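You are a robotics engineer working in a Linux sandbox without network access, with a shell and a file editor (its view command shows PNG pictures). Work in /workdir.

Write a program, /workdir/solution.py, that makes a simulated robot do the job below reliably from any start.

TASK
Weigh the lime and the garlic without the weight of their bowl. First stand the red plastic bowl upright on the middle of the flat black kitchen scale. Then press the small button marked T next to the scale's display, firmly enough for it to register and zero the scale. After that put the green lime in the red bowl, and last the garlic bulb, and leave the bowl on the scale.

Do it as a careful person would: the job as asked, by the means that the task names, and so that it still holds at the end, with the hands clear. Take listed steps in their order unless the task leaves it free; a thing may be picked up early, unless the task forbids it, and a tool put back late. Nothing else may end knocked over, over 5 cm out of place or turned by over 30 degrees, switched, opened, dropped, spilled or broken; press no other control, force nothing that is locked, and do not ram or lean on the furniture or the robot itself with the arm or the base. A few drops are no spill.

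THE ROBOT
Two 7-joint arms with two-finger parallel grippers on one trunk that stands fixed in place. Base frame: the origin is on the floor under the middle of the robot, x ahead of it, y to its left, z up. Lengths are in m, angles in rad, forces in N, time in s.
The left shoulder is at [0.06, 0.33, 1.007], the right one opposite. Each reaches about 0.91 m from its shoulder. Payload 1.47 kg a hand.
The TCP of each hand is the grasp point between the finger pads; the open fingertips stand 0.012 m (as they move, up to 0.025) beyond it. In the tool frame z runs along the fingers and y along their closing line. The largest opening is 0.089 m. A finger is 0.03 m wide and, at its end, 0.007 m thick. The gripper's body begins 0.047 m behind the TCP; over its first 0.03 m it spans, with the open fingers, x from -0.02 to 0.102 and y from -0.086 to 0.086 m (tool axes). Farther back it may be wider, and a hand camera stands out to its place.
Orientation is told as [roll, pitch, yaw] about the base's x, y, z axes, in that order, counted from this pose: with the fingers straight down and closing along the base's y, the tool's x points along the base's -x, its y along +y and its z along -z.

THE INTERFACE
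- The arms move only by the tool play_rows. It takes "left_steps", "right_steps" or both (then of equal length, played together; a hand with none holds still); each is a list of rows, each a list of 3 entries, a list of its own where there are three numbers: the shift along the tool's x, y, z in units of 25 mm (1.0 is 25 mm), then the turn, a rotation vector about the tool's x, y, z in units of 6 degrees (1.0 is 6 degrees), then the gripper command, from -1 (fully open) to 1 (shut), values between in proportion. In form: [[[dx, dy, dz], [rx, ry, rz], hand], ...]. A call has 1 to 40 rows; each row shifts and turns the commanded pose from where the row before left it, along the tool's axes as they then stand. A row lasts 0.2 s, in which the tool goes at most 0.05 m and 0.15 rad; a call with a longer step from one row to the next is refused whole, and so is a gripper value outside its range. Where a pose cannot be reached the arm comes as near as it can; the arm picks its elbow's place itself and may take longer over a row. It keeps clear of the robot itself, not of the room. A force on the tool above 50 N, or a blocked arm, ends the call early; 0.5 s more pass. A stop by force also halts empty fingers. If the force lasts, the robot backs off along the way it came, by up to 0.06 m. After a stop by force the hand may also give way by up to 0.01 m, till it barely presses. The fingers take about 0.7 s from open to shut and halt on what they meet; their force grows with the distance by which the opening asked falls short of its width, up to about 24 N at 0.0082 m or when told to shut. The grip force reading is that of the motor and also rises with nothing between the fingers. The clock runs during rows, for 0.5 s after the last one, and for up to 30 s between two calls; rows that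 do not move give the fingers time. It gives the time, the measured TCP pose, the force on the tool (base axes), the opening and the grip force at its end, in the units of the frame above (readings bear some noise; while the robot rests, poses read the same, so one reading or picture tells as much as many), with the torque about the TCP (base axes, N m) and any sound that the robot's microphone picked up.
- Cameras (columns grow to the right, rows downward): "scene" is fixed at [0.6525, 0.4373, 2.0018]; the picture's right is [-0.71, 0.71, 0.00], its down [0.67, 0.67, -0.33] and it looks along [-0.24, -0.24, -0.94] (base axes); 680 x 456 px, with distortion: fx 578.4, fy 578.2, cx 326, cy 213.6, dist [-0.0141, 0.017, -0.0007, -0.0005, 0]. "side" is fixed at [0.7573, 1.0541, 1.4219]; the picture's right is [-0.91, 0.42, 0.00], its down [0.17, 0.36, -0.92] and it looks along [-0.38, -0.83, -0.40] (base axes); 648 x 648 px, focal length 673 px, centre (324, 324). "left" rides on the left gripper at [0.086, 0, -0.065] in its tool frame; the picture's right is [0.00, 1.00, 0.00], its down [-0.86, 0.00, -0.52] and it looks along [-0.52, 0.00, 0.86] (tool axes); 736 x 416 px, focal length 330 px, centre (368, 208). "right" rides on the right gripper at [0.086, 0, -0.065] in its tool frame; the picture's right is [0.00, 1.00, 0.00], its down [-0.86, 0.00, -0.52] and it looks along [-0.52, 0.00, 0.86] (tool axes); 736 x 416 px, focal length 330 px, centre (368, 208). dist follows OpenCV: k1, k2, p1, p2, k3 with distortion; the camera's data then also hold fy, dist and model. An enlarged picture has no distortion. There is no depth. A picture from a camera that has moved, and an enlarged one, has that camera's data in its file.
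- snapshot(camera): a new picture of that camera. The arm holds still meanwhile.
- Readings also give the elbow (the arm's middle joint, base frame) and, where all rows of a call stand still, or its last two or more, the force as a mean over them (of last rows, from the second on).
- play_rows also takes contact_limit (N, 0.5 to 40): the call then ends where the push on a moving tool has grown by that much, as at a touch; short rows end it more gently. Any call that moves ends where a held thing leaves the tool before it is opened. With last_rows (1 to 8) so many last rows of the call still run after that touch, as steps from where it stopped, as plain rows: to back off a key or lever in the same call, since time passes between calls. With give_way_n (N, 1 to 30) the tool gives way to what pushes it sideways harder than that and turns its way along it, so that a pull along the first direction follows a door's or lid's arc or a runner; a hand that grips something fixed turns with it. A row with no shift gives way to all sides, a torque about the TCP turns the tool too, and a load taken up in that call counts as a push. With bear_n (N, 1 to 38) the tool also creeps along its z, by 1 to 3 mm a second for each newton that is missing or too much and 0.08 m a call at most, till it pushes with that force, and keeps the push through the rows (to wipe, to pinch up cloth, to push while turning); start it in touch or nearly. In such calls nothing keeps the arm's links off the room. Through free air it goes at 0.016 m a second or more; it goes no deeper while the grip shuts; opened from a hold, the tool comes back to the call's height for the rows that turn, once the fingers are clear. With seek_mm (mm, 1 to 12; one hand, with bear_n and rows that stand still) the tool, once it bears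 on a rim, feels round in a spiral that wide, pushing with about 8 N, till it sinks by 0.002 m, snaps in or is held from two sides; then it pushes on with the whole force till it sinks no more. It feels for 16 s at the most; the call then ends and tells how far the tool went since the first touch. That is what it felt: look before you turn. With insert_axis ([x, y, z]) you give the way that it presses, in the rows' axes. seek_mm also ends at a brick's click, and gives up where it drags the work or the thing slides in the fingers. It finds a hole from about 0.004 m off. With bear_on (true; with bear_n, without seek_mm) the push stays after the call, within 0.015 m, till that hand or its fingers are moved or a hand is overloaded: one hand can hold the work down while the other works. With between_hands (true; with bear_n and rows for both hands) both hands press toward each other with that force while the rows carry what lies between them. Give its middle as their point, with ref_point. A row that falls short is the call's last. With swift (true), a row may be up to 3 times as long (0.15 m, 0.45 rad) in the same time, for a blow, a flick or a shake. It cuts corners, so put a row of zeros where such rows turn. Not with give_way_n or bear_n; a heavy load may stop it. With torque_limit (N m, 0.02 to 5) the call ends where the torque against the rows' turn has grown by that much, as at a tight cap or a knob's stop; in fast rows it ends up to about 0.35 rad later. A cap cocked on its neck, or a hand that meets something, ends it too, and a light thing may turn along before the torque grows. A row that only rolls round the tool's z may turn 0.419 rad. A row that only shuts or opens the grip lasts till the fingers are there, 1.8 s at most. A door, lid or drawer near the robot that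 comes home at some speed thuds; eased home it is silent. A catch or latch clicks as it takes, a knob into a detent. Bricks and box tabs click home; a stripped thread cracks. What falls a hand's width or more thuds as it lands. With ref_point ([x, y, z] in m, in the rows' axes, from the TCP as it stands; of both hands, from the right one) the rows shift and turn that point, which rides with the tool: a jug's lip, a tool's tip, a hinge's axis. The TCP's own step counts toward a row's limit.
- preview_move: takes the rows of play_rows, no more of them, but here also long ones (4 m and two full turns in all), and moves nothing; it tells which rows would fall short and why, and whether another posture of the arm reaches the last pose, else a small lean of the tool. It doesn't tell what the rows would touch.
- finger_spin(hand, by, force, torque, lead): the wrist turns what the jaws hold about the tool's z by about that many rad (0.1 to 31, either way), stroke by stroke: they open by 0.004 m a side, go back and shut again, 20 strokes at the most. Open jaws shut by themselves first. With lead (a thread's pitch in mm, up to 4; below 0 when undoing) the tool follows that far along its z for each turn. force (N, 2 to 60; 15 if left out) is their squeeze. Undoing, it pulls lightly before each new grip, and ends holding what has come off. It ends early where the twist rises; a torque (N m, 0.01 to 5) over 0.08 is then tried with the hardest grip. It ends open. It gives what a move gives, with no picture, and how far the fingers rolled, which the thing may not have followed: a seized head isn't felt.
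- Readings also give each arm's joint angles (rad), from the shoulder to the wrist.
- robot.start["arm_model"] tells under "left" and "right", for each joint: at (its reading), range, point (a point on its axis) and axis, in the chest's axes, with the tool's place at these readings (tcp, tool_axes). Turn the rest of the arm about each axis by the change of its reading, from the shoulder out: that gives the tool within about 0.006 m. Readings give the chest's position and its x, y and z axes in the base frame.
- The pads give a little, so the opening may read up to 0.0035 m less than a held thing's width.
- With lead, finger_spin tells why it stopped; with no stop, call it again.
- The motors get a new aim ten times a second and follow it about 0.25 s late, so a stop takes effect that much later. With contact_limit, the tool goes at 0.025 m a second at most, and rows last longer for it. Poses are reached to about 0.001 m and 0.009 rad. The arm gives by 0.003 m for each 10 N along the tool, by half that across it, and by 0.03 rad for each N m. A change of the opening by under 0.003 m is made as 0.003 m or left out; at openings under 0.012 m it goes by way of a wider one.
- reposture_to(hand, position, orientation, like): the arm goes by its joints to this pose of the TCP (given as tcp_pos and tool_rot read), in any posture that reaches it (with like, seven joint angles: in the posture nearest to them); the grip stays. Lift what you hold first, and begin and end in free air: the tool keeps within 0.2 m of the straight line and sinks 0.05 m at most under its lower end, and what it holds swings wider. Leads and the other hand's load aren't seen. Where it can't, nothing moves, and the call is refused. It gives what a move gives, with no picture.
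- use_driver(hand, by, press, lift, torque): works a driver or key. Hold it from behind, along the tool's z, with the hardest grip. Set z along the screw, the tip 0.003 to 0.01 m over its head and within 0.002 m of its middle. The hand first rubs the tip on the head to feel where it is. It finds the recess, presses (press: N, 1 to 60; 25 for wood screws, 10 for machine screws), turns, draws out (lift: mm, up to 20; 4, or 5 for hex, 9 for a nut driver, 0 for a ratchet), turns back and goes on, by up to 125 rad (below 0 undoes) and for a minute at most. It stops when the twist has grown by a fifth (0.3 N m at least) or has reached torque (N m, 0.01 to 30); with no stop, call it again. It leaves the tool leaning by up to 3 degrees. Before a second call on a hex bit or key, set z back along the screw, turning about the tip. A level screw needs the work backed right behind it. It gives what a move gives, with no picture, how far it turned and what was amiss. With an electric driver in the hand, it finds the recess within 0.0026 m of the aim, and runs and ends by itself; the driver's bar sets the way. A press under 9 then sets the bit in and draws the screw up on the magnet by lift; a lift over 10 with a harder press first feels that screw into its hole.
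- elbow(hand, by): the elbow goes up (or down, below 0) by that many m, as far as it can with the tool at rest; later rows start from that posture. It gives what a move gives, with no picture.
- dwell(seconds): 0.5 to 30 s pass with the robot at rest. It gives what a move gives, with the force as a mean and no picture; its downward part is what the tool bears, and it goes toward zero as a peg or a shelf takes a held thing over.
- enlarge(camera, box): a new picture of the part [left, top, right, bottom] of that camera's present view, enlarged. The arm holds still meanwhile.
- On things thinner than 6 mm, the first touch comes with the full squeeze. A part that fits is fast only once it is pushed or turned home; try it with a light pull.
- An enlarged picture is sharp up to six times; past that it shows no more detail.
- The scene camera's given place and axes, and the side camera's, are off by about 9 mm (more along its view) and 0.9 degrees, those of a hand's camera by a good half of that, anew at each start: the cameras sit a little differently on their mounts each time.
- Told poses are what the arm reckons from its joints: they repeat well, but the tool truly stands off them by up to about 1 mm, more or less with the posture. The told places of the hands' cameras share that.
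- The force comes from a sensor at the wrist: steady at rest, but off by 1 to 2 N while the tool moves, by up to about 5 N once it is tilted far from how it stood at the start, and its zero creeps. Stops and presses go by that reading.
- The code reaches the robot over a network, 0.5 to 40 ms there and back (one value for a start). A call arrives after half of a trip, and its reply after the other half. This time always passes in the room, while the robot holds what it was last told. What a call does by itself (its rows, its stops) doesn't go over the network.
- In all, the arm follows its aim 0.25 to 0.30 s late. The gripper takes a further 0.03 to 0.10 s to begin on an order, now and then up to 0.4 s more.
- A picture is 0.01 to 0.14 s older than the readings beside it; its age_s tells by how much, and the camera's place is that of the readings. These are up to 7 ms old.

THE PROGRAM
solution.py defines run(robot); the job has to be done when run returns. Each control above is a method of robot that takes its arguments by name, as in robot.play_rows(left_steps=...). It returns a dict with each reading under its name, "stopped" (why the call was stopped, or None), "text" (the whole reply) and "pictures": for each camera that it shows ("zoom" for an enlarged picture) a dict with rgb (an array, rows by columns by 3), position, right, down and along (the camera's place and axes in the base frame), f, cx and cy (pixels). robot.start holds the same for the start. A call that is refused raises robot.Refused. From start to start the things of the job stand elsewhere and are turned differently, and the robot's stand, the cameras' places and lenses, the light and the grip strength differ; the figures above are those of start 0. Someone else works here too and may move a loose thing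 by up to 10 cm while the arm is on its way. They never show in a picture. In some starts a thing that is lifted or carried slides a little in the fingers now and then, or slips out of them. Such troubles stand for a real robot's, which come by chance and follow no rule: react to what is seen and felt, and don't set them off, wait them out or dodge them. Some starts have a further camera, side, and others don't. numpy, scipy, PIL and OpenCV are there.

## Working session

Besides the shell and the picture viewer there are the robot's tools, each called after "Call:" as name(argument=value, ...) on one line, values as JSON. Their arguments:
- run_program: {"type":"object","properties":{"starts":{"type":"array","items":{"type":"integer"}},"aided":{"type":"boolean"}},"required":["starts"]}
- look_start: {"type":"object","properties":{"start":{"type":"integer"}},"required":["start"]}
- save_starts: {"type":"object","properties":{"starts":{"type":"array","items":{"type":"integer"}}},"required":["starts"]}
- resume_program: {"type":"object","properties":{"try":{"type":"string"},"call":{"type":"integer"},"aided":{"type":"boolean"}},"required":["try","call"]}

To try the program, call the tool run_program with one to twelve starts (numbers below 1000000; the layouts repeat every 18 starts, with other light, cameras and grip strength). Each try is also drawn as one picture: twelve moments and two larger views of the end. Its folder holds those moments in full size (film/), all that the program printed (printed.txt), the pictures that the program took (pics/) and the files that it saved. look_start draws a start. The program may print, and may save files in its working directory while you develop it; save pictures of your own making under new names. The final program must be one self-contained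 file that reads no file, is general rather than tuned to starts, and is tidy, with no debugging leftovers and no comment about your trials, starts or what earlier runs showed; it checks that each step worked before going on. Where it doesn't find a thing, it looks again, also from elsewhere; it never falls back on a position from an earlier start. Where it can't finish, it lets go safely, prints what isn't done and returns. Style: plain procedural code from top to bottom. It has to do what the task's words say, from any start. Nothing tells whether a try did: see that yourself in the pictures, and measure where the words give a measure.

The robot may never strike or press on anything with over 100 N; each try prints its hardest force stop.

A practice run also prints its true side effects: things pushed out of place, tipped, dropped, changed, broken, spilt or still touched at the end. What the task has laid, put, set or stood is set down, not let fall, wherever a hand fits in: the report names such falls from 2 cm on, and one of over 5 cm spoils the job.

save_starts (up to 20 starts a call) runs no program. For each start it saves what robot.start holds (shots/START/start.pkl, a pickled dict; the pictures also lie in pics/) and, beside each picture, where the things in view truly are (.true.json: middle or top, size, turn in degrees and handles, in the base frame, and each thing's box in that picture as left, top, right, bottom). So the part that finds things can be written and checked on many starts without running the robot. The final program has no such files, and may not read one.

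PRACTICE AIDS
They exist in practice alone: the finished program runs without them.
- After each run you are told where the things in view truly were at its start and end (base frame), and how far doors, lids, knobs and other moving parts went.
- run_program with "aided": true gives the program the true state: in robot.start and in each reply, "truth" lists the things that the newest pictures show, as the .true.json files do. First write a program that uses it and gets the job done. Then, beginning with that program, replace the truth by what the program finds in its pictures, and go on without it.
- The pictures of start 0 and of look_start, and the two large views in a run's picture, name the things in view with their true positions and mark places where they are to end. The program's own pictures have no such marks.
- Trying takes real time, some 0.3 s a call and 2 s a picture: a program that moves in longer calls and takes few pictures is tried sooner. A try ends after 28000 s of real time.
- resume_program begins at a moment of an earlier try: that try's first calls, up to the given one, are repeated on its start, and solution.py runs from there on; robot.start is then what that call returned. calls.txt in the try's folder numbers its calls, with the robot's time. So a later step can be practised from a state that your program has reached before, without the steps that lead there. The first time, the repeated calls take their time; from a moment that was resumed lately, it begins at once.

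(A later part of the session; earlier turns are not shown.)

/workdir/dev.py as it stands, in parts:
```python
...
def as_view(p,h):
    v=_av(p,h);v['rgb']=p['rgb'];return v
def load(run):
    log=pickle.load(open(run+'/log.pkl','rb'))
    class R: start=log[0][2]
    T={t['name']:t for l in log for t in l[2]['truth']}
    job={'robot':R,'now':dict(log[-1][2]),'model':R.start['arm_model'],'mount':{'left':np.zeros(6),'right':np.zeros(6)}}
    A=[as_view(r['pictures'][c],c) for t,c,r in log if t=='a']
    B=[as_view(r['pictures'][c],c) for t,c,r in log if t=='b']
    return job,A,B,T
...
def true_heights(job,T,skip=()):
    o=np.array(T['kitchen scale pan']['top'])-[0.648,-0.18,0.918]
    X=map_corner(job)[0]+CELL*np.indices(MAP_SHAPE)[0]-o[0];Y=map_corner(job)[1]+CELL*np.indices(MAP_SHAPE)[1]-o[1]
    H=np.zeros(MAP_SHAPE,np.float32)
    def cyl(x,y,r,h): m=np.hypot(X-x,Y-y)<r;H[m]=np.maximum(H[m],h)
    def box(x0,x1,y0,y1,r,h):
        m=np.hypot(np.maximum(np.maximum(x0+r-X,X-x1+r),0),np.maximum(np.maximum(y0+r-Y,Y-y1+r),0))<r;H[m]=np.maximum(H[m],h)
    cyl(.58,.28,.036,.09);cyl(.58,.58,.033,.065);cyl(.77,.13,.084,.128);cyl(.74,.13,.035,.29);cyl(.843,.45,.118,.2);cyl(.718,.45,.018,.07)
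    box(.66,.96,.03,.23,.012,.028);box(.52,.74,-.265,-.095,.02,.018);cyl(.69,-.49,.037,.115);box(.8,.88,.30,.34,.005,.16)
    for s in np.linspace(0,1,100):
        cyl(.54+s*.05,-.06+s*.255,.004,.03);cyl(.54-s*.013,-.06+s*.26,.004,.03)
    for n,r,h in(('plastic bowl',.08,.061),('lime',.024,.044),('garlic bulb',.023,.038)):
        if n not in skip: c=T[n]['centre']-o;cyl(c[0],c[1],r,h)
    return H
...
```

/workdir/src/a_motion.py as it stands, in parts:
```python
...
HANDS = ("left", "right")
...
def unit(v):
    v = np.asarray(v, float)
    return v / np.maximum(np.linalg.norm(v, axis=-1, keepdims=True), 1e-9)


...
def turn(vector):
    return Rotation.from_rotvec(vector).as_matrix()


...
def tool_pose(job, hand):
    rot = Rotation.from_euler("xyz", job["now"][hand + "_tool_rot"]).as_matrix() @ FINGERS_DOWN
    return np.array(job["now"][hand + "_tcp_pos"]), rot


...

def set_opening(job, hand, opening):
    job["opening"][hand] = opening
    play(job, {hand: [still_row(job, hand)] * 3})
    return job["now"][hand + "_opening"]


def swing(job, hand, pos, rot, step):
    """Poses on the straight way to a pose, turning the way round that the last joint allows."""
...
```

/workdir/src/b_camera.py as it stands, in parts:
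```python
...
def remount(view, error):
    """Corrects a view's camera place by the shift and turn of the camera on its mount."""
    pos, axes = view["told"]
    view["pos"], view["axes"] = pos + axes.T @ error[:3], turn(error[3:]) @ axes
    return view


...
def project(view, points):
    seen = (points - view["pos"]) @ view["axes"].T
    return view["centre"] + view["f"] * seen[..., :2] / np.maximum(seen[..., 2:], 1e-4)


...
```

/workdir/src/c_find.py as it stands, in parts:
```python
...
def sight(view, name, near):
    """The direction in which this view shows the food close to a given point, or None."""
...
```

View /workdir/runs/006_start1/film.png

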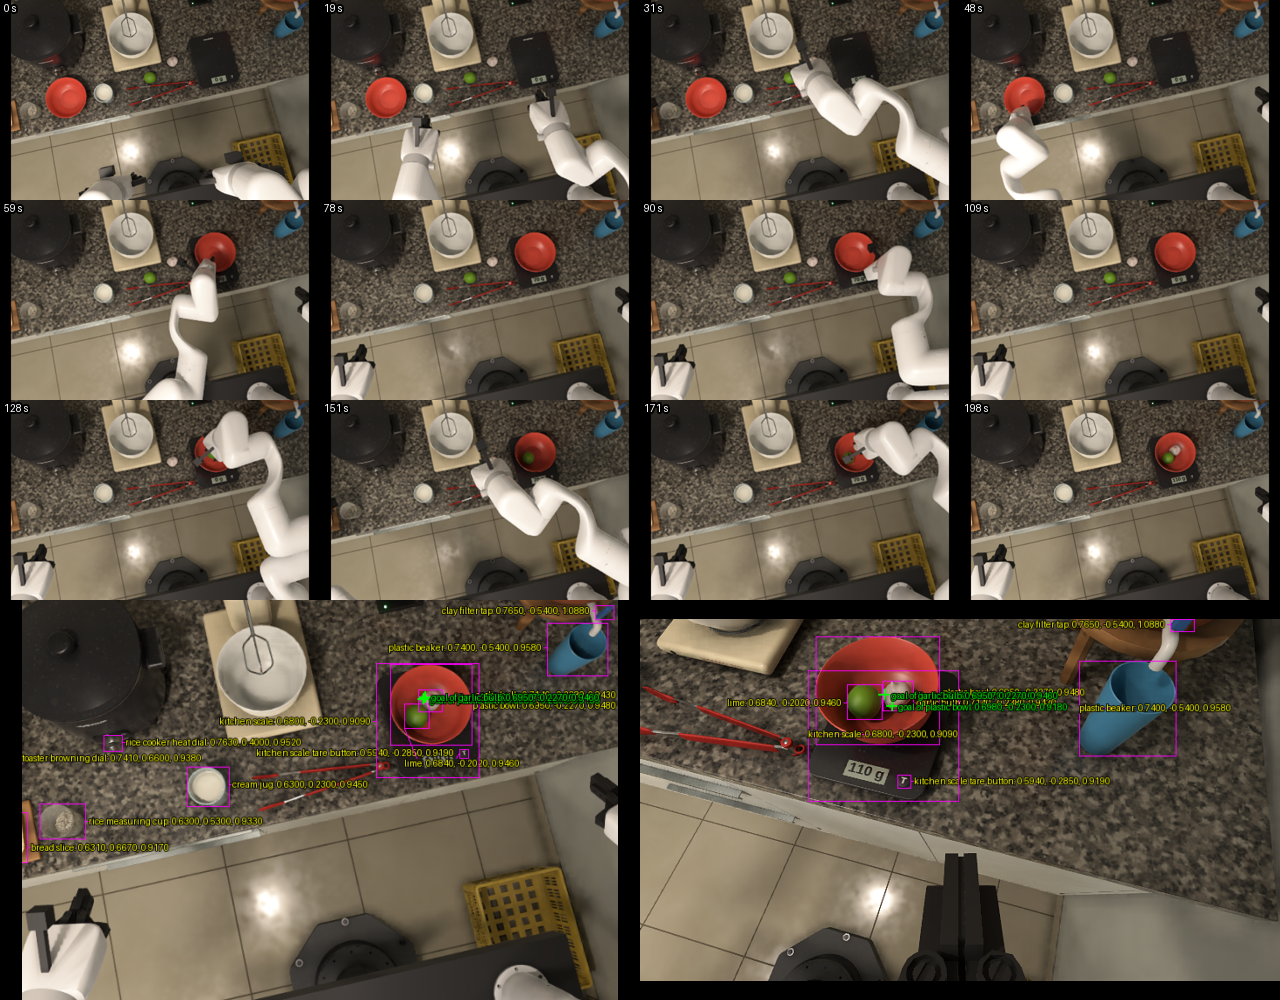

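```bash
cd /workdir && cut -c1-200 runs/006_start6/trace.txt | sed 's/the force on the tool changed.*/touch/' | head -90
```

```text
calibrate [pics 16:16] -> True
CHANGED
survey [pics 4:28] -> {bowl:{foot:[0.566, 0.3853, 0.9008], mouth:[0.0152, -0.0202, 0.9997]}, scale:{ahead:[0.9999, 0.0116, 0.0], pan:[0.648, -0.2275, 0.9191]}, lime:[0.677, 0.222, 0.9221], garlic:[0.6
plan_bowl_grip [pics 28:28] -> {score:22.9, hand:left, side:-1, pos:[0.4904, 0.3758, 0.9597], rot:ypr(96,1,-17), above:[0.4728, 0.3726, 1.017]}
   43.1 l 17  [0.4732, 0.3728, 1.0174] ypr(96,1,-17) j [-1.4  1.   0.9] F [0.4, 0.4, -0.8] w 0.0361 
bowl_shift [pics 29:29] -> [-0.0026, 0.0022, 0.0]
   46.1 l 2 {'contact_limit': 5} [0.49, 0.3759, 0.9599] ypr(96,1,-18) j [-1.4  1.1  0.9] F [0.4, 0.4, -0.2] w 0.0361 
   47.7 l 3  [0.4901, 0.3759, 0.9604] ypr(96,1,-18) j [-1.4  1.1  0.9] F [0.7, 0.1, 0.5] w 0.0053 
   48.7 l 2  [0.4903, 0.3758, 0.9798] ypr(96,1,-17) j [-1.4  1.1  0.9] F [0.4, 0.1, -1.1] w 0.0053 
   54.7 l 27  [0.5812, -0.164, 1.0047] ypr(47,0,-22) j [-1.7  1.7  1.1] F [0.1, 0.5, -0.7] w 0.0042 
   57.6 l 13 {'contact_limit': 3} [0.5888, -0.1715, 0.9758] ypr(47,0,-22) j [-1.7  1.8  1.1] F [0.2, 0.2, 0.4] w 0.0042 STOP stopped in row 11 (left hand): touch
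lower left [pics 31:31] -> True
   59.0 l 3  [0.5888, -0.1714, 0.9758] ypr(47,0,-22) j [-1.7  1.8  1.1] F [0.0, 0.2, -0.3] w 0.016 
   60.4 l 3  [0.5886, -0.1717, 0.9758] ypr(47,0,-22) j [-1.7  1.8  1.1] F [0.1, 0.1, -0.2] w 0.03 
   61.8 l 4  [0.5726, -0.1556, 1.0317] ypr(47,0,-22) j [-1.7  1.7  1.1] F [0.0, 0.0, -0.1] w 0.03 
   66.3 l 18  [0.4077, 0.4195, 1.1718] ypr(-10,50,0) j [-0.7  0.1 -1.1] F [0.4, 0.3, -0.5] w 0.03 
carry_bowl [pics 28:31] -> True
   69.0 l 10  [0.4736, 0.297, 1.1739] ypr(-12,43,0) j [-0.7  0.5 -0.7] F [1.0, -0.4, -0.1] w 0.0 STOP stopped in row 6 (right hand): the arm was blocked; the commanded pose is now the measured one
   77.7 l 7  [0.4289, 0.3282, 1.1521] ypr(-13,49,0) j [-0.9  0.4 -1. ] F [0.6, 0.3, -0.1] w 0.0 STOP stopped in row 5 (right hand): the arm was blocked (forearm on something outside); the commanded po
CHANGED
   78.7 l 4  [0.4279, 0.3321, 1.1526] ypr(-13,49,0) j [-0.9  0.4 -1. ] F [0.5, 1.3, -0.7] w 0.0 STOP stopped in row 2 (right hand): the arm was blocked (forearm on something outside); the commanded po
   80.5 l 8  [0.4378, 0.317, 1.1559] ypr(-14,48,0) j [-0.9  0.4 -1. ] F [0.7, 0.7, -0.2] w 0.0 STOP stopped in row 2 (right hand): the arm was blocked (forearm on something outside); the commanded pos
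   89.6 l 7  [0.4307, 0.3183, 1.1507] ypr(-14,49,0) j [-1.1  0.5 -1.1] F [0.7, 0.8, -0.4] w 0.0 STOP stopped in row 5 (right hand): the arm was blocked (forearm on something outside); the commanded po
CHANGED
   91.4 l 4  [0.4262, 0.3341, 1.1541] ypr(-14,49,0) j [-1.1  0.4 -1.1] F [0.6, 0.6, -0.2] w 0.0 STOP stopped in row 3 (right hand): the arm was blocked (forearm on something outside); the commanded po
   93.4 l 8  [0.4552, 0.2928, 1.1598] ypr(-14,46,0) j [-1.1  0.6 -1. ] F [0.3, 0.6, -0.4] w 0.0 STOP stopped in row 3 (right hand): the arm was blocked (forearm on something outside); the commanded po
   102.0 l 7  [0.4299, 0.323, 1.1496] ypr(-13,49,0) j [-1.2  0.5 -1.1] F [0.1, 1.5, -1.1] w 0.0 STOP stopped in row 5 (right hand): the arm was blocked (forearm on something outside); the commanded po
CHANGED
   102.9 l 4  [0.4297, 0.3259, 1.1513] ypr(-14,49,0) j [-1.1  0.5 -1.1] F [0.5, 0.9, -0.6] w 0.0 STOP stopped in row 2 (right hand): the arm was blocked (forearm on something outside); the commanded p
   103.9 l 8  [0.4376, 0.3136, 1.1537] ypr(-14,48,0) j [-1.2  0.5 -1.1] F [0.6, -0.4, -0.1] w 0.0 STOP stopped in row 2 (right hand): the arm was blocked (forearm on something outside); the commanded 
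   112.9 l 7  [0.4355, 0.3068, 1.1482] ypr(-14,49,0) j [-1.2  0.5 -1.1] F [0.6, 0.7, -0.1] w 0.0 STOP stopped in row 5 (right hand): the arm was blocked (forearm on something outside); the commanded p
survey [pics 31:79] -> {bowl:{foot:[0.6451, -0.2247, 0.9188], mouth:[-0.0412, 0.0103, 0.9991]}, scale:{ahead:[0.9999, 0.0131, 0.0], pan:[0.6479, -0.2271, 0.9191]}, lime:[0.6778, 0.2221, 0.9221], garli
   117.0 r 5  [0.4672, -0.2439, 1.0655] ypr(11,36,-2) j [ 1.5 -0.8  0.9] F [0.3, -0.3, 0.2] w 0.0 STOP stopped in row 5 (right hand): the arm was blocked (forearm on something outside); the commanded 
bowl_shift [pics 80:80] -> [0.0002, -0.0013, 0.0]
   119.3 r 8  [0.5446, -0.2848, 1.005] ypr(35,0,0) j [ 2.  -1.3  0.2] F [0.1, 0.0, -0.1] w 0.0 
   122.0 r 2 {'contact_limit': 4} [0.5444, -0.2842, 0.9535] ypr(36,0,0) j [ 2.  -1.4  0.2] F [0.0, -0.5, 0.0] w 0.0 
   124.2 r 8 {'contact_limit': 3} [0.5444, -0.2841, 0.944] ypr(36,0,0) j [ 2.  -1.4  0.2] F [0.1, -0.3, 2.5] w 0.0 STOP stopped in row 8 (right hand): touch
   126.0 r 6 {'bear_n': 10} [0.5446, -0.2843, 0.9425] ypr(36,0,0) j [ 2.  -1.4  0.2] F [-2.2, -2.0, 9.9] w 0.0 
   127.4 r 4  [0.544, -0.2839, 1.0077] ypr(36,0,0) j [ 2.  -1.3  0.2] F [0.2, -0.2, 0.3] w 0.0 
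   129.4 r 7  [0.4754, -0.2435, 1.0386] ypr(12,32,0) j [ 1.5 -0.9  0.8] F [0.3, -0.5, -0.3] w 0.0 
bowl_shift [pics 81:81] -> [0.0003, -0.0013, 0.0]
shows_zero [pics 81:81] -> True
   130.5 r 7  [0.4677, -0.2619, 1.0683] ypr(13,34,0) j [ 1.4 -0.8  0.8] F [0.4, -0.3, 0.1] w 0.0 STOP stopped in row 3 (right hand): the arm was blocked (forearm on something outside); the commanded p
press_tare [pics 79:81] -> True
   131.3 l 4  [0.4331, 0.3168, 1.1498] ypr(-13,49,0) j [-1.2  0.5 -1.1] F [-0.3, 2.9, -1.7] w 0.0 STOP stopped in row 2 (right hand): the arm was blocked (forearm on something outside); the commanded 
   133.2 l 8  [0.4463, 0.2963, 1.1536] ypr(-14,47,0) j [-1.2  0.6 -1. ] F [0.4, 0.8, -0.4] w 0.0 STOP stopped in row 3 (right hand): the arm was blocked (forearm on something outside); the commanded p
   141.3 l 7  [0.4311, 0.3189, 1.1484] ypr(-14,49,0) j [-1.2  0.5 -1.1] F [0.3, 1.8, -1.3] w 0.0 STOP stopped in row 5 (right hand): the arm was blocked (forearm on something outside); the commanded p
CHANGED
   142.3 l 4  [0.4303, 0.3214, 1.1504] ypr(-14,49,0) j [-1.2  0.5 -1.1] F [0.4, 1.0, -0.3] w 0.0 STOP stopped in row 2 (right hand): the arm was blocked (forearm on something outside); the commanded p
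   143.3 l 8  [0.4403, 0.3062, 1.1523] ypr(-14,48,0) j [-1.2  0.5 -1.1] F [0.1, 1.2, -0.1] w 0.0 STOP stopped in row 2 (right hand): the arm was blocked (forearm on something outside); the commanded p
   151.7 l 7  [0.4346, 0.3076, 1.147] ypr(-14,49,0) j [-1.2  0.5 -1.1] F [0.4, 0.9, -0.1] w 0.0 STOP stopped in row 5 (right hand): the arm was blocked (forearm on something outside); the commanded po
CHANGED
   152.7 l 4  [0.4329, 0.3122, 1.148] ypr(-14,49,0) j [-1.2  0.5 -1.1] F [0.5, 2.0, -1.0] w 0.0 STOP stopped in row 2 (right hand): the arm was blocked (forearm on something outside); the commanded po
   153.6 l 8  [0.4403, 0.2994, 1.15] ypr(-14,48,0) j [-1.2  0.6 -1.1] F [1.9, -0.9, -0.2] w 0.0 STOP stopped in row 2 (right hand): the arm was blocked (forearm on something outside); the commanded po
   161.7 l 7  [0.4367, 0.3022, 1.1465] ypr(-14,49,0) j [-1.3  0.5 -1.1] F [0.9, 1.2, -0.3] w 0.0 STOP stopped in row 4 (right hand): the arm was blocked (forearm on something outside); the commanded p
CHANGED
   162.6 l 5  [0.4353, 0.3064, 1.1468] ypr(-14,49,-1) j [-1.3  0.5 -1.1] F [0.0, 2.2, -1.0] w 0.0 STOP stopped in row 2 (right hand): the arm was blocked (forearm on something outside); the commanded 
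   164.4 l 7  [0.4402, 0.2981, 1.1484] ypr(-14,48,-1) j [-1.3  0.6 -1.1] F [0.2, 1.0, -0.5] w 0.0 STOP stopped in row 2 (right hand): the arm was blocked (forearm on something outside); the commanded 
   172.8 l 7  [0.4352, 0.2986, 1.1464] ypr(-14,49,0) j [-1.3  0.5 -1.1] F [0.6, 0.9, -0.6] w 0.0 STOP stopped in row 4 (right hand): the arm was blocked (forearm on something outside); the commanded p
survey [pics 81:129] -> {bowl:{foot:[0.6455, -0.2248, 0.9187], mouth:[-0.0444, 0.0134, 0.9989]}, scale:{ahead:[0.9999, 0.0131, 0.0], pan:[0.6486, -0.2274, 0.9191]}, lime:[0.6847, 0.2214, 0.9221], garl
plan_food_grip lime [pics 129:129] -> {score:7.099, hand:left, pos:[0.6847, 0.2214, 0.9291], rot:ypr(120,0,0), above:[0.6847, 0.2214, 0.9891], opening:0.075, relay:False}
   180.4 l 23  [0.6855, 0.2219, 0.9883] ypr(120,0,0) j [-2.3  1.3  1.8] F [-0.3, 0.1, -0.5] w 0.0749 
   181.7 l 3  [0.6853, 0.222, 0.9885] ypr(120,0,0) j [-2.3  1.3  1.8] F [-0.2, 0.1, -0.4] w 0.0749 
   182.4 l 1  [0.6849, 0.221, 0.9894] ypr(120,0,0) j [-2.3  1.3  1.8] F [-0.1, 0.5, -0.5] w 0.0749 
   187.5 l 22  [0.4057, 0.4212, 1.1707] ypr(-10,50,0) j [-1.5  0.4 -1.3] F [0.5, 0.7, -0.6] w 0.0749 
carry_food lime [pics 129:130] -> True
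   191.1 l 2  [0.4052, 0.4198, 1.1717] ypr(-10,50,0) j [-0.4 -0.1 -0.8] F [0.3, 0.8, -0.4] w 0.0 STOP stopped in row 2 (right hand): the arm was blocked (forearm on something outside); the commanded p
   192.1 l 10  [0.4139, 0.4045, 1.1724] ypr(-11,50,0) j [-0.4 -0.  -0.8] F [1.9, -1.6, -0.4] w 0.0 STOP stopped in row 2 (right hand): the arm was blocked (forearm on something outside); the commanded
   200.4 l 7  [0.4362, 0.2992, 1.1471] ypr(-14,49,0) j [-0.5  0.3 -0.8] F [0.6, 0.7, -0.6] w 0.0 STOP stopped in row 4 (right hand): the arm was blocked (forearm on something outside); the commanded p
CHANGED
   201.4 l 5  [0.4351, 0.3035, 1.1486] ypr(-14,49,0) j [-0.5  0.3 -0.8] F [0.5, 1.2, -0.4] w 0.0 STOP stopped in row 2 (right hand): the arm was blocked (forearm on something outside); the commanded p
   203.1 l 7  [0.4404, 0.2954, 1.1493] ypr(-14,48,0) j [-0.5  0.4 -0.8] F [0.8, 1.0, -0.6] w 0.0 STOP stopped in row 2 (right hand): the arm was blocked (forearm on something outside); the commanded p
   211.5 l 7  [0.4352, 0.3012, 1.1482] ypr(-14,49,0) j [-0.8  0.4 -0.9] F [0.6, 0.9, -0.5] w 0.0 STOP stopped in row 4 (right hand): the arm was blocked (forearm on something outside); the commanded p
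CHANGED
   213.3 l 5  [0.4343, 0.3038, 1.1494] ypr(-14,49,0) j [-0.8  0.4 -0.9] F [0.3, 0.9, -0.3] w 0.0 STOP stopped in row 2 (right hand): the arm was blocked (forearm on something outside); the commanded p
   214.3 l 7  [0.4532, 0.2777, 1.1531] ypr(-15,47,0) j [-0.8  0.5 -0.9] F [2.2, -1.7, -1.2] w 0.0 STOP stopped in row 3 (right hand): the arm was blocked (forearm on something outside); the commanded 
   222.4 l 7  [0.4349, 0.3006, 1.1465] ypr(-14,49,0) j [-1.   0.5 -1. ] F [0.7, 0.7, -0.6] w 0.0 STOP stopped in row 4 (right hand): the arm was blocked (forearm on something outside); the commanded p
CHANGED
   223.4 l 5  [0.4337, 0.3053, 1.148] ypr(-14,49,0) j [-1.   0.5 -1. ] F [0.3, 1.3, -0.5] w 0.0 STOP stopped in row 2 (right hand): the arm was blocked (forearm on something outside); the commanded po
   225.1 l 7  [0.4391, 0.297, 1.1509] ypr(-14,49,0) j [-1.   0.5 -1. ] F [0.5, 1.0, -0.2] w 0.0 STOP stopped in row 2 (right hand): the arm was blocked (forearm on something outside); the commanded po
   233.6 l 7  [0.4354, 0.3026, 1.1476] ypr(-13,49,-1) j [-1.1  0.5 -1.1] F [0.3, 2.1, -1.2] w 0.0 STOP stopped in row 4 (right hand): the arm was blocked (forearm on something outside); the commanded 
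survey [pics 130:178] -> {bowl:{foot:[0.6453, -0.2248, 0.9189], mouth:[-0.0407, 0.0139, 0.9991]}, scale:{ahead:[0.9999, 0.0131, 0.0], pan:[0.6481, -0.2271, 0.9191]}, lime:[0.6779, 0.222, 0.9221], garl
plan_food_grip lime [pics 178:178] -> {score:4.201, hand:left, pos:[0.6787, 0.2265, 0.9337], rot:ypr(-120,20,7), above:[0.6825, 0.2478, 0.9897], opening:0.075, relay:False}
   240.1 l 18  [0.6826, 0.2433, 0.9897] ypr(-121,20,7) j [-2.6  2.2 -2.4] F [-0.5, 0.6, -0.3] w 0.0749 
   243.1 l 2 {'contact_limit': 5} [0.6781, 0.2272, 0.9336] ypr(-119,20,7) j [-2.5  2.2 -2.4] F [-0.3, 0.8, -0.3] w 0.0749 
   244.6 l 3  [0.6785, 0.227, 0.9347] ypr(-120,20,7) j [-2.5  2.2 -2.4] F [-0.6, 0.0, 2.1] w 0.0414 
   246.1 l 4  [0.6829, 0.248, 0.9892] ypr(-120,20,7) j [-2.6  2.2 -2.4] F [-0.3, 0.4, -1.0] w 0.0414 
   250.9 l 21  [0.6336, -0.2218, 1.0238] ypr(-44,40,0) j [-1.8  2.  -0.5] F [0.0, 1.2, -1.1] w 0.041 
   255.9 l 20 {'contact_limit': 3} [0.6496, -0.2378, 0.9553] ypr(-44,40,0) j [-1.9  2.1 -0.5] F [-0.2, 1.2, 0.5] w 0.041 STOP stopped in row 20 (left hand): touch
lower left [pics 181:181] -> True
```

```bash
cd /workdir && cat > jl.py <<'E'
import pickle,sys,numpy as np
np.set_printoptions(precision=2,suppress=True,linewidth=170)
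L,job,start=pickle.load(open(sys.argv[1]+'/log.pkl','rb'))
h=sys.argv[2]
for i,(hand,p,t,n) in enumerate(L[:int(sys.argv[3])]):
    if hand==h: print(i,n['t'],np.array(n[h+'_tcp_pos']),np.array(n[h+'_joint angles']),np.array(n[h+'_elbow']))
E
python3 jl.py runs/006_start6 right 70
```

```text
1 6.2 [ 0.4  -0.28  1.21] [-0.38 -1.13  0.32  2.5   0.48  0.89 -0.24] [-0.16 -0.23  1.18]
3 7.7 [ 0.4  -0.38  1.21] [-0.4  -1.04  0.08  2.5   0.42  0.87 -0.46] [-0.15 -0.24  1.2 ]
5 9.7 [ 0.41 -0.4   1.17] [-0.23 -0.97 -0.15  2.54  0.45  0.86 -0.79] [-0.15 -0.29  1.22]
7 12.4 [ 0.59 -0.38  1.11] [-0.07 -0.16 -0.19  1.99  0.6   0.95 -0.65] [ 0.06 -0.34  1.3 ]
9 14.5 [ 0.59 -0.18  1.18] [ 0.08 -0.13  0.15  1.76  0.15  1.   -0.25] [ 0.07 -0.32  1.3 ]
11 16.6 [0.59 0.   1.18] [ 0.26  0.11  0.41  1.54 -0.38  0.99  0.62] [ 0.13 -0.29  1.29]
13 19.2 [ 0.46 -0.16  1.13] [ 0.17 -0.69  0.31  2.48 -0.38  0.62  0.81] [-0.09 -0.34  1.26]
15 21.7 [ 0.4  -0.4   1.17] [ 0.41 -1.17 -0.52  2.54 -0.34  0.84 -0.18] [-0.16 -0.46  1.16]
17 25.1 [ 0.41 -0.4   1.17] [ 0.41 -1.17 -0.52  2.55 -0.34  0.83 -0.18] [-0.16 -0.45  1.16]
19 27.8 [ 0.59 -0.38  1.11] [ 1.07 -0.47 -1.13  2.02  0.03  0.82 -0.26] [ 0.05 -0.45  1.28]
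21 29.8 [ 0.59 -0.18  1.18] [ 1.11 -0.2  -0.77  1.78 -0.09  0.98 -0.09] [ 0.08 -0.36  1.3 ]
23 31.9 [ 0.59 -0.    1.18] [ 1.15  0.11 -0.55  1.55 -0.24  0.95  0.53] [ 0.12 -0.27  1.29]
25 34.6 [ 0.46 -0.16  1.13] [ 1.07 -0.68 -0.34  2.4  -1.01  0.98  1.24] [ 0.01 -0.47  1.27]
27 36.9 [ 0.4  -0.4   1.17] [ 0.96 -1.52 -0.62  2.49 -0.95  1.2   0.28] [-0.08 -0.59  1.06]
30 54.7 [ 0.4  -0.4   1.17] [ 0.96 -1.52 -0.62  2.49 -0.95  1.19  0.28] [-0.08 -0.59  1.06]
32 67.3 [ 0.41 -0.4   1.17] [ 0.96 -1.51 -0.62  2.48 -0.94  1.2   0.28] [-0.08 -0.59  1.07]
34 69.0 [ 0.53 -0.39  1.13] [ 1.32 -1.19 -0.98  2.13 -0.92  1.13  0.33] [ 0.04 -0.59  1.14]
36 71.2 [ 0.59 -0.18  1.18] [ 1.89 -0.71 -1.12  1.73 -0.81  1.23  0.35] [ 0.16 -0.48  1.24]
38 73.5 [0.58 0.   1.18] [ 2.62 -0.38 -1.68  1.51 -0.81  1.15  0.84] [ 0.18 -0.34  1.28]
40 76.1 [ 0.46 -0.16  1.13] [ 1.51 -0.82 -0.58  2.38 -1.23  1.25  1.37] [ 0.08 -0.52  1.24]
42 77.7 [ 0.43 -0.27  1.15] [ 1.34 -1.3  -0.56  2.53 -1.24  1.29  0.93] [ 0.03 -0.6   1.13]
44 78.7 [ 0.43 -0.27  1.15] [ 1.34 -1.31 -0.55  2.54 -1.23  1.29  0.91] [ 0.02 -0.6   1.13]
46 80.5 [ 0.44 -0.28  1.15] [ 1.28 -1.25 -0.59  2.51 -1.2   1.22  0.85] [ 0.01 -0.59  1.14]
48 82.3 [ 0.59 -0.18  1.18] [ 1.98 -0.8  -1.11  1.71 -0.92  1.31  0.4 ] [ 0.18 -0.49  1.23]
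50 84.6 [ 0.59 -0.    1.18] [ 2.62 -0.47 -1.6   1.5  -0.93  1.21  0.89] [ 0.2  -0.35  1.27]
52 87.3 [ 0.46 -0.16  1.13] [ 1.58 -0.85 -0.61  2.38 -1.27  1.31  1.4 ] [ 0.09 -0.52  1.23]
54 89.6 [ 0.43 -0.26  1.15] [ 1.36 -1.26 -0.55  2.53 -1.24  1.28  0.97] [ 0.03 -0.6   1.14]
56 91.4 [ 0.43 -0.27  1.16] [ 1.27 -1.29 -0.52  2.54 -1.2   1.25  0.85] [ 0.01 -0.59  1.13]
58 93.4 [ 0.47 -0.3   1.15] [ 1.27 -1.23 -0.69  2.43 -1.16  1.17  0.72] [ 0.01 -0.59  1.14]
60 95.5 [ 0.59 -0.18  1.18] [ 1.95 -0.78 -1.11  1.72 -0.89  1.28  0.39] [ 0.17 -0.49  1.23]
62 97.6 [ 0.59 -0.    1.18] [ 2.62 -0.45 -1.62  1.5  -0.91  1.2   0.88] [ 0.2  -0.35  1.27]
64 100.4 [ 0.46 -0.16  1.13] [ 1.56 -0.84 -0.6   2.37 -1.26  1.3   1.39] [ 0.09 -0.52  1.23]
66 102.0 [ 0.43 -0.26  1.15] [ 1.4  -1.3  -0.56  2.52 -1.26  1.34  0.98] [ 0.04 -0.6   1.13]
68 102.9 [ 0.43 -0.26  1.15] [ 1.4  -1.3  -0.55  2.53 -1.26  1.34  0.96] [ 0.04 -0.6   1.13]
```

```bash
cd /workdir && cat > kin.py <<'E'
from dev import *
def fk(M,q):
    R=np.eye(3);t=np.zeros(3);P=[];A=[]
    for i in range(7):
        p=np.array(M['point'][i]);a=np.array(M['axis'][i]);P.append(R@p+t);A.append(R@a)
        Ri=turn(unit(a)*(q[i]-M['at'][i]));t=t+R@(p-Ri@p);R=R@Ri
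    c=np.array([0,0,1.007])
    return R@np.array(M['tcp'])+t+c,R@np.array(M['tool_axes']).T,np.array(P)+c,np.array(A)
def step(M,q,pos,rot,W=np.ones(7),home=None,k=0):
    q=np.array(q,float)
    for it in range(8):
        p,R,P,A=fk(M,q);J=np.vstack([np.cross(A,p-P).T,A.T]);e=np.r_[pos-p,Rotation.from_matrix(rot@R.T).as_rotvec()]
        Ji=(W[:,None]*J.T)@np.linalg.inv(J@(W[:,None]*J.T)+1e-6*np.eye(6));q+=Ji@e
        if home is not None and it==0: q+=(np.eye(7)-Ji@J)@(home-q)*k
    return q
if __name__=='__main__':
    L,job,start=pickle.load(open('runs/006_start6/log.pkl','rb'))
    class Rb: pass
    Rb.start=start;job['robot']=Rb
    for h in HANDS:
        M=start['arm_model'][h];print(np.array(M['range']).T,M['at'])
        S=[n for hand,p,t,n in L[:28] if hand==h]
        for a,b in zip(S,S[1:]):
            job['now']=b;goal=tool_pose(job,h);job['now']=a;q=a[h+'_joint angles']
            for pos,rot in zip(*swing(job,h,*goal,0.02)): q=step(M,q,pos,rot)
            print(np.round(b[h+'_joint angles'],2),(q-b[h+'_joint angles']).round(2))
E
python3 kin.py
```

```text
[[-3.0543 -2.0246 -3.0543 -0.0524 -3.0543 -1.6581 -3.0543]
 [ 3.0543  2.0595  3.0543  3.1591  3.0543  3.1067  3.0543]] [0.84439, -0.45221, -0.25936, 1.62455, -0.12113, 1.9539, -2.57611]
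[-0.25 -1.04  0.01  2.51  0.27  0.83 -0.34] [-0.01 -0.    0.    0.    0.01  0.   -0.  ]
[-0.13 -0.98 -0.23  2.55  0.27  0.79 -0.62] [-0.  0.  0.  0.  0.  0. -0.]
[-0.31 -0.2   0.68  1.83 -0.07  0.87  0.34] [ 0.01  0.   -0.01  0.   -0.    0.    0.  ]
[-0.43 -0.21  0.49  1.82 -0.07  1.02  0.36] [-0.02 -0.    0.02  0.    0.01 -0.   -0.  ]
[-0.48  0.05 -0.09  1.74  0.68  1.19 -0.89] [-0.02 -0.    0.02 -0.   -0.   -0.    0.  ]
[-0.29 -0.9   0.45  2.57  0.74  0.66 -0.53] [ 0.03  0.01 -0.02  0.   -0.03 -0.02  0.02]
[-0.42 -0.94 -0.06  2.53  0.57  0.89 -0.86] [ 0.01 -0.   -0.    0.   -0.01 -0.    0.01]
[-0.41 -0.95 -0.06  2.54  0.57  0.88 -0.86] [-0. -0.  0.  0.  0. -0. -0.]
[-0.79 -0.32  1.06  1.81  0.18  0.9   0.18] [-0.01 -0.    0.01 -0.    0.01  0.   -0.01]
[-0.94 -0.34  0.88  1.83  0.16  1.01  0.2 ] [ 0.02  0.01 -0.01  0.   -0.01 -0.    0.01]
[-0.86  0.05  0.3   1.74  0.66  1.18 -0.88] [-0.04  0.    0.04  0.   -0.   -0.    0.  ]
[-0.58 -1.02  0.61  2.53  1.02  0.85 -0.71] [ 0.04  0.02 -0.02  0.   -0.03 -0.03  0.02]
[-0.71 -0.93  0.1   2.5   0.8   1.03 -1.04] [ 0.01  0.   -0.   -0.   -0.   -0.    0.  ]
[[-3.0543 -2.0246 -3.0543 -0.0524 -3.0543 -1.6581 -3.0543]
 [ 3.0543  2.0595  3.0543  3.1591  3.0543  3.1067  3.0543]] [0.62622, -0.24103, 0.08744, 1.35472, 0.02199, 2.02772, -2.4185]
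[-0.4  -1.04  0.08  2.5   0.42  0.87 -0.46] [ 0.01 -0.   -0.    0.   -0.   -0.    0.  ]
[-0.23 -0.97 -0.15  2.54  0.45  0.86 -0.79] [-0. -0.  0.  0.  0.  0. -0.]
[-0.08 -0.16 -0.19  1.99  0.6   0.95 -0.65] [-0.01  0.    0.01  0.    0.    0.   -0.  ]
[ 0.08 -0.13  0.15  1.76  0.15  1.   -0.25] [-0. -0.  0. -0.  0.  0. -0.]
[ 0.26  0.11  0.41  1.54 -0.38  0.99  0.62] [-0.  0.  0.  0. -0. -0. -0.]
[ 0.17 -0.69  0.31  2.48 -0.38  0.62  0.81] [ 0.  0. -0.  0. -0. -0.  0.]
[ 0.42 -1.17 -0.52  2.54 -0.34  0.84 -0.18] [ 0.01 -0.01 -0.01 -0.   -0.02  0.01  0.01]
[ 0.41 -1.17 -0.52  2.55 -0.34  0.83 -0.18] [ 0. -0. -0.  0. -0. -0.  0.]
[ 1.07 -0.47 -1.13  2.02  0.03  0.82 -0.26] [ 0. -0. -0. -0.  0.  0. -0.]
[ 1.11 -0.2  -0.77  1.78 -0.09  0.98 -0.09] [ 0.03 -0.01 -0.03  0.   -0.01 -0.    0.01]
[ 1.15  0.11 -0.55  1.55 -0.24  0.95  0.53] [ 0.04  0.   -0.05  0.    0.01 -0.   -0.  ]
[ 1.08 -0.68 -0.34  2.4  -1.01  0.98  1.24] [-0.06  0.01  0.04  0.    0.03 -0.03 -0.02]
[ 0.96 -1.52 -0.62  2.49 -0.95  1.2   0.28] [-0.  0.  0. -0.  0. -0.  0.]
```

```bash
cd /workdir && cat > t8.py <<'E'
from dev import *
# hover views vs truth
ims=[]
for run in sys.argv[1:]:
    L,job,start=pickle.load(open(run+'/log.pkl','rb'))
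    for i,(h,p,T,n) in enumerate(L):
        if n[h+'_tcp_pos'][2]<1.05:
            v=remount(as_view(p,h),job['mount'][h]);im=p['rgb'].copy()
            for t in T or []:
                for nm,tn in(('lime','lime'),('garlic','garlic bulb')):
                    if t['name']==tn:
                        c=np.array(t['centre']);cv2.circle(im,tuple(project(v,c).astype(int).tolist()),3,(0,0,255),-1)
                        if np.linalg.norm(c-n[h+'_tcp_pos'])<0.09:
                            l=sight(v,nm,c)
                            print(run[-7:],i,nm,n[h+'_opening'],None if l is None else (v['pos']+l*(c[2]-v['pos'][2])/l[2]-c))
            cv2.putText(im,f'{run[-7:]} {i}',(5,25),0,0.9,(255,255,0),2);ims.append(cv2.resize(im,None,fx=.45,fy=.45,interpolation=cv2.INTER_AREA))
while len(ims)%4: ims.append(ims[0]*0)
cv2.imwrite('m.png',np.vstack([np.hstack(ims[i:i+4]) for i in range(0,len(ims),4)])[...,::-1])
E
python3 t8.py runs/006_start1 runs/006_start2
```

```text
_start1 57 lime 0.0751 [0. 0. 0.]
_start1 58 lime 0.0445 [0.0001 0.001  0.    ]
_start1 59 lime 0.0445 [-0.0009 -0.0004  0.    ]
_start1 72 garlic 0.072 [-0.0056  0.0015  0.    ]
_start1 73 garlic 0.0408 [-0.0062  0.0039  0.    ]
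_start1 74 lime 0.0408 [-0.0017  0.0017  0.    ]
_start1 74 garlic 0.0408 [-0.0067  0.0053  0.    ]
_start2 57 lime 0.0747 [-0.0002 -0.001   0.    ]
_start2 58 lime 0.0468 [0. 0. 0.]
_start2 59 lime 0.0468 [-0.001   0.0003  0.    ]
_start2 72 garlic 0.072 [0.0004 0.003  0.    ]
_start2 73 garlic 0.0456 None
_start2 74 garlic 0.0456 None
```

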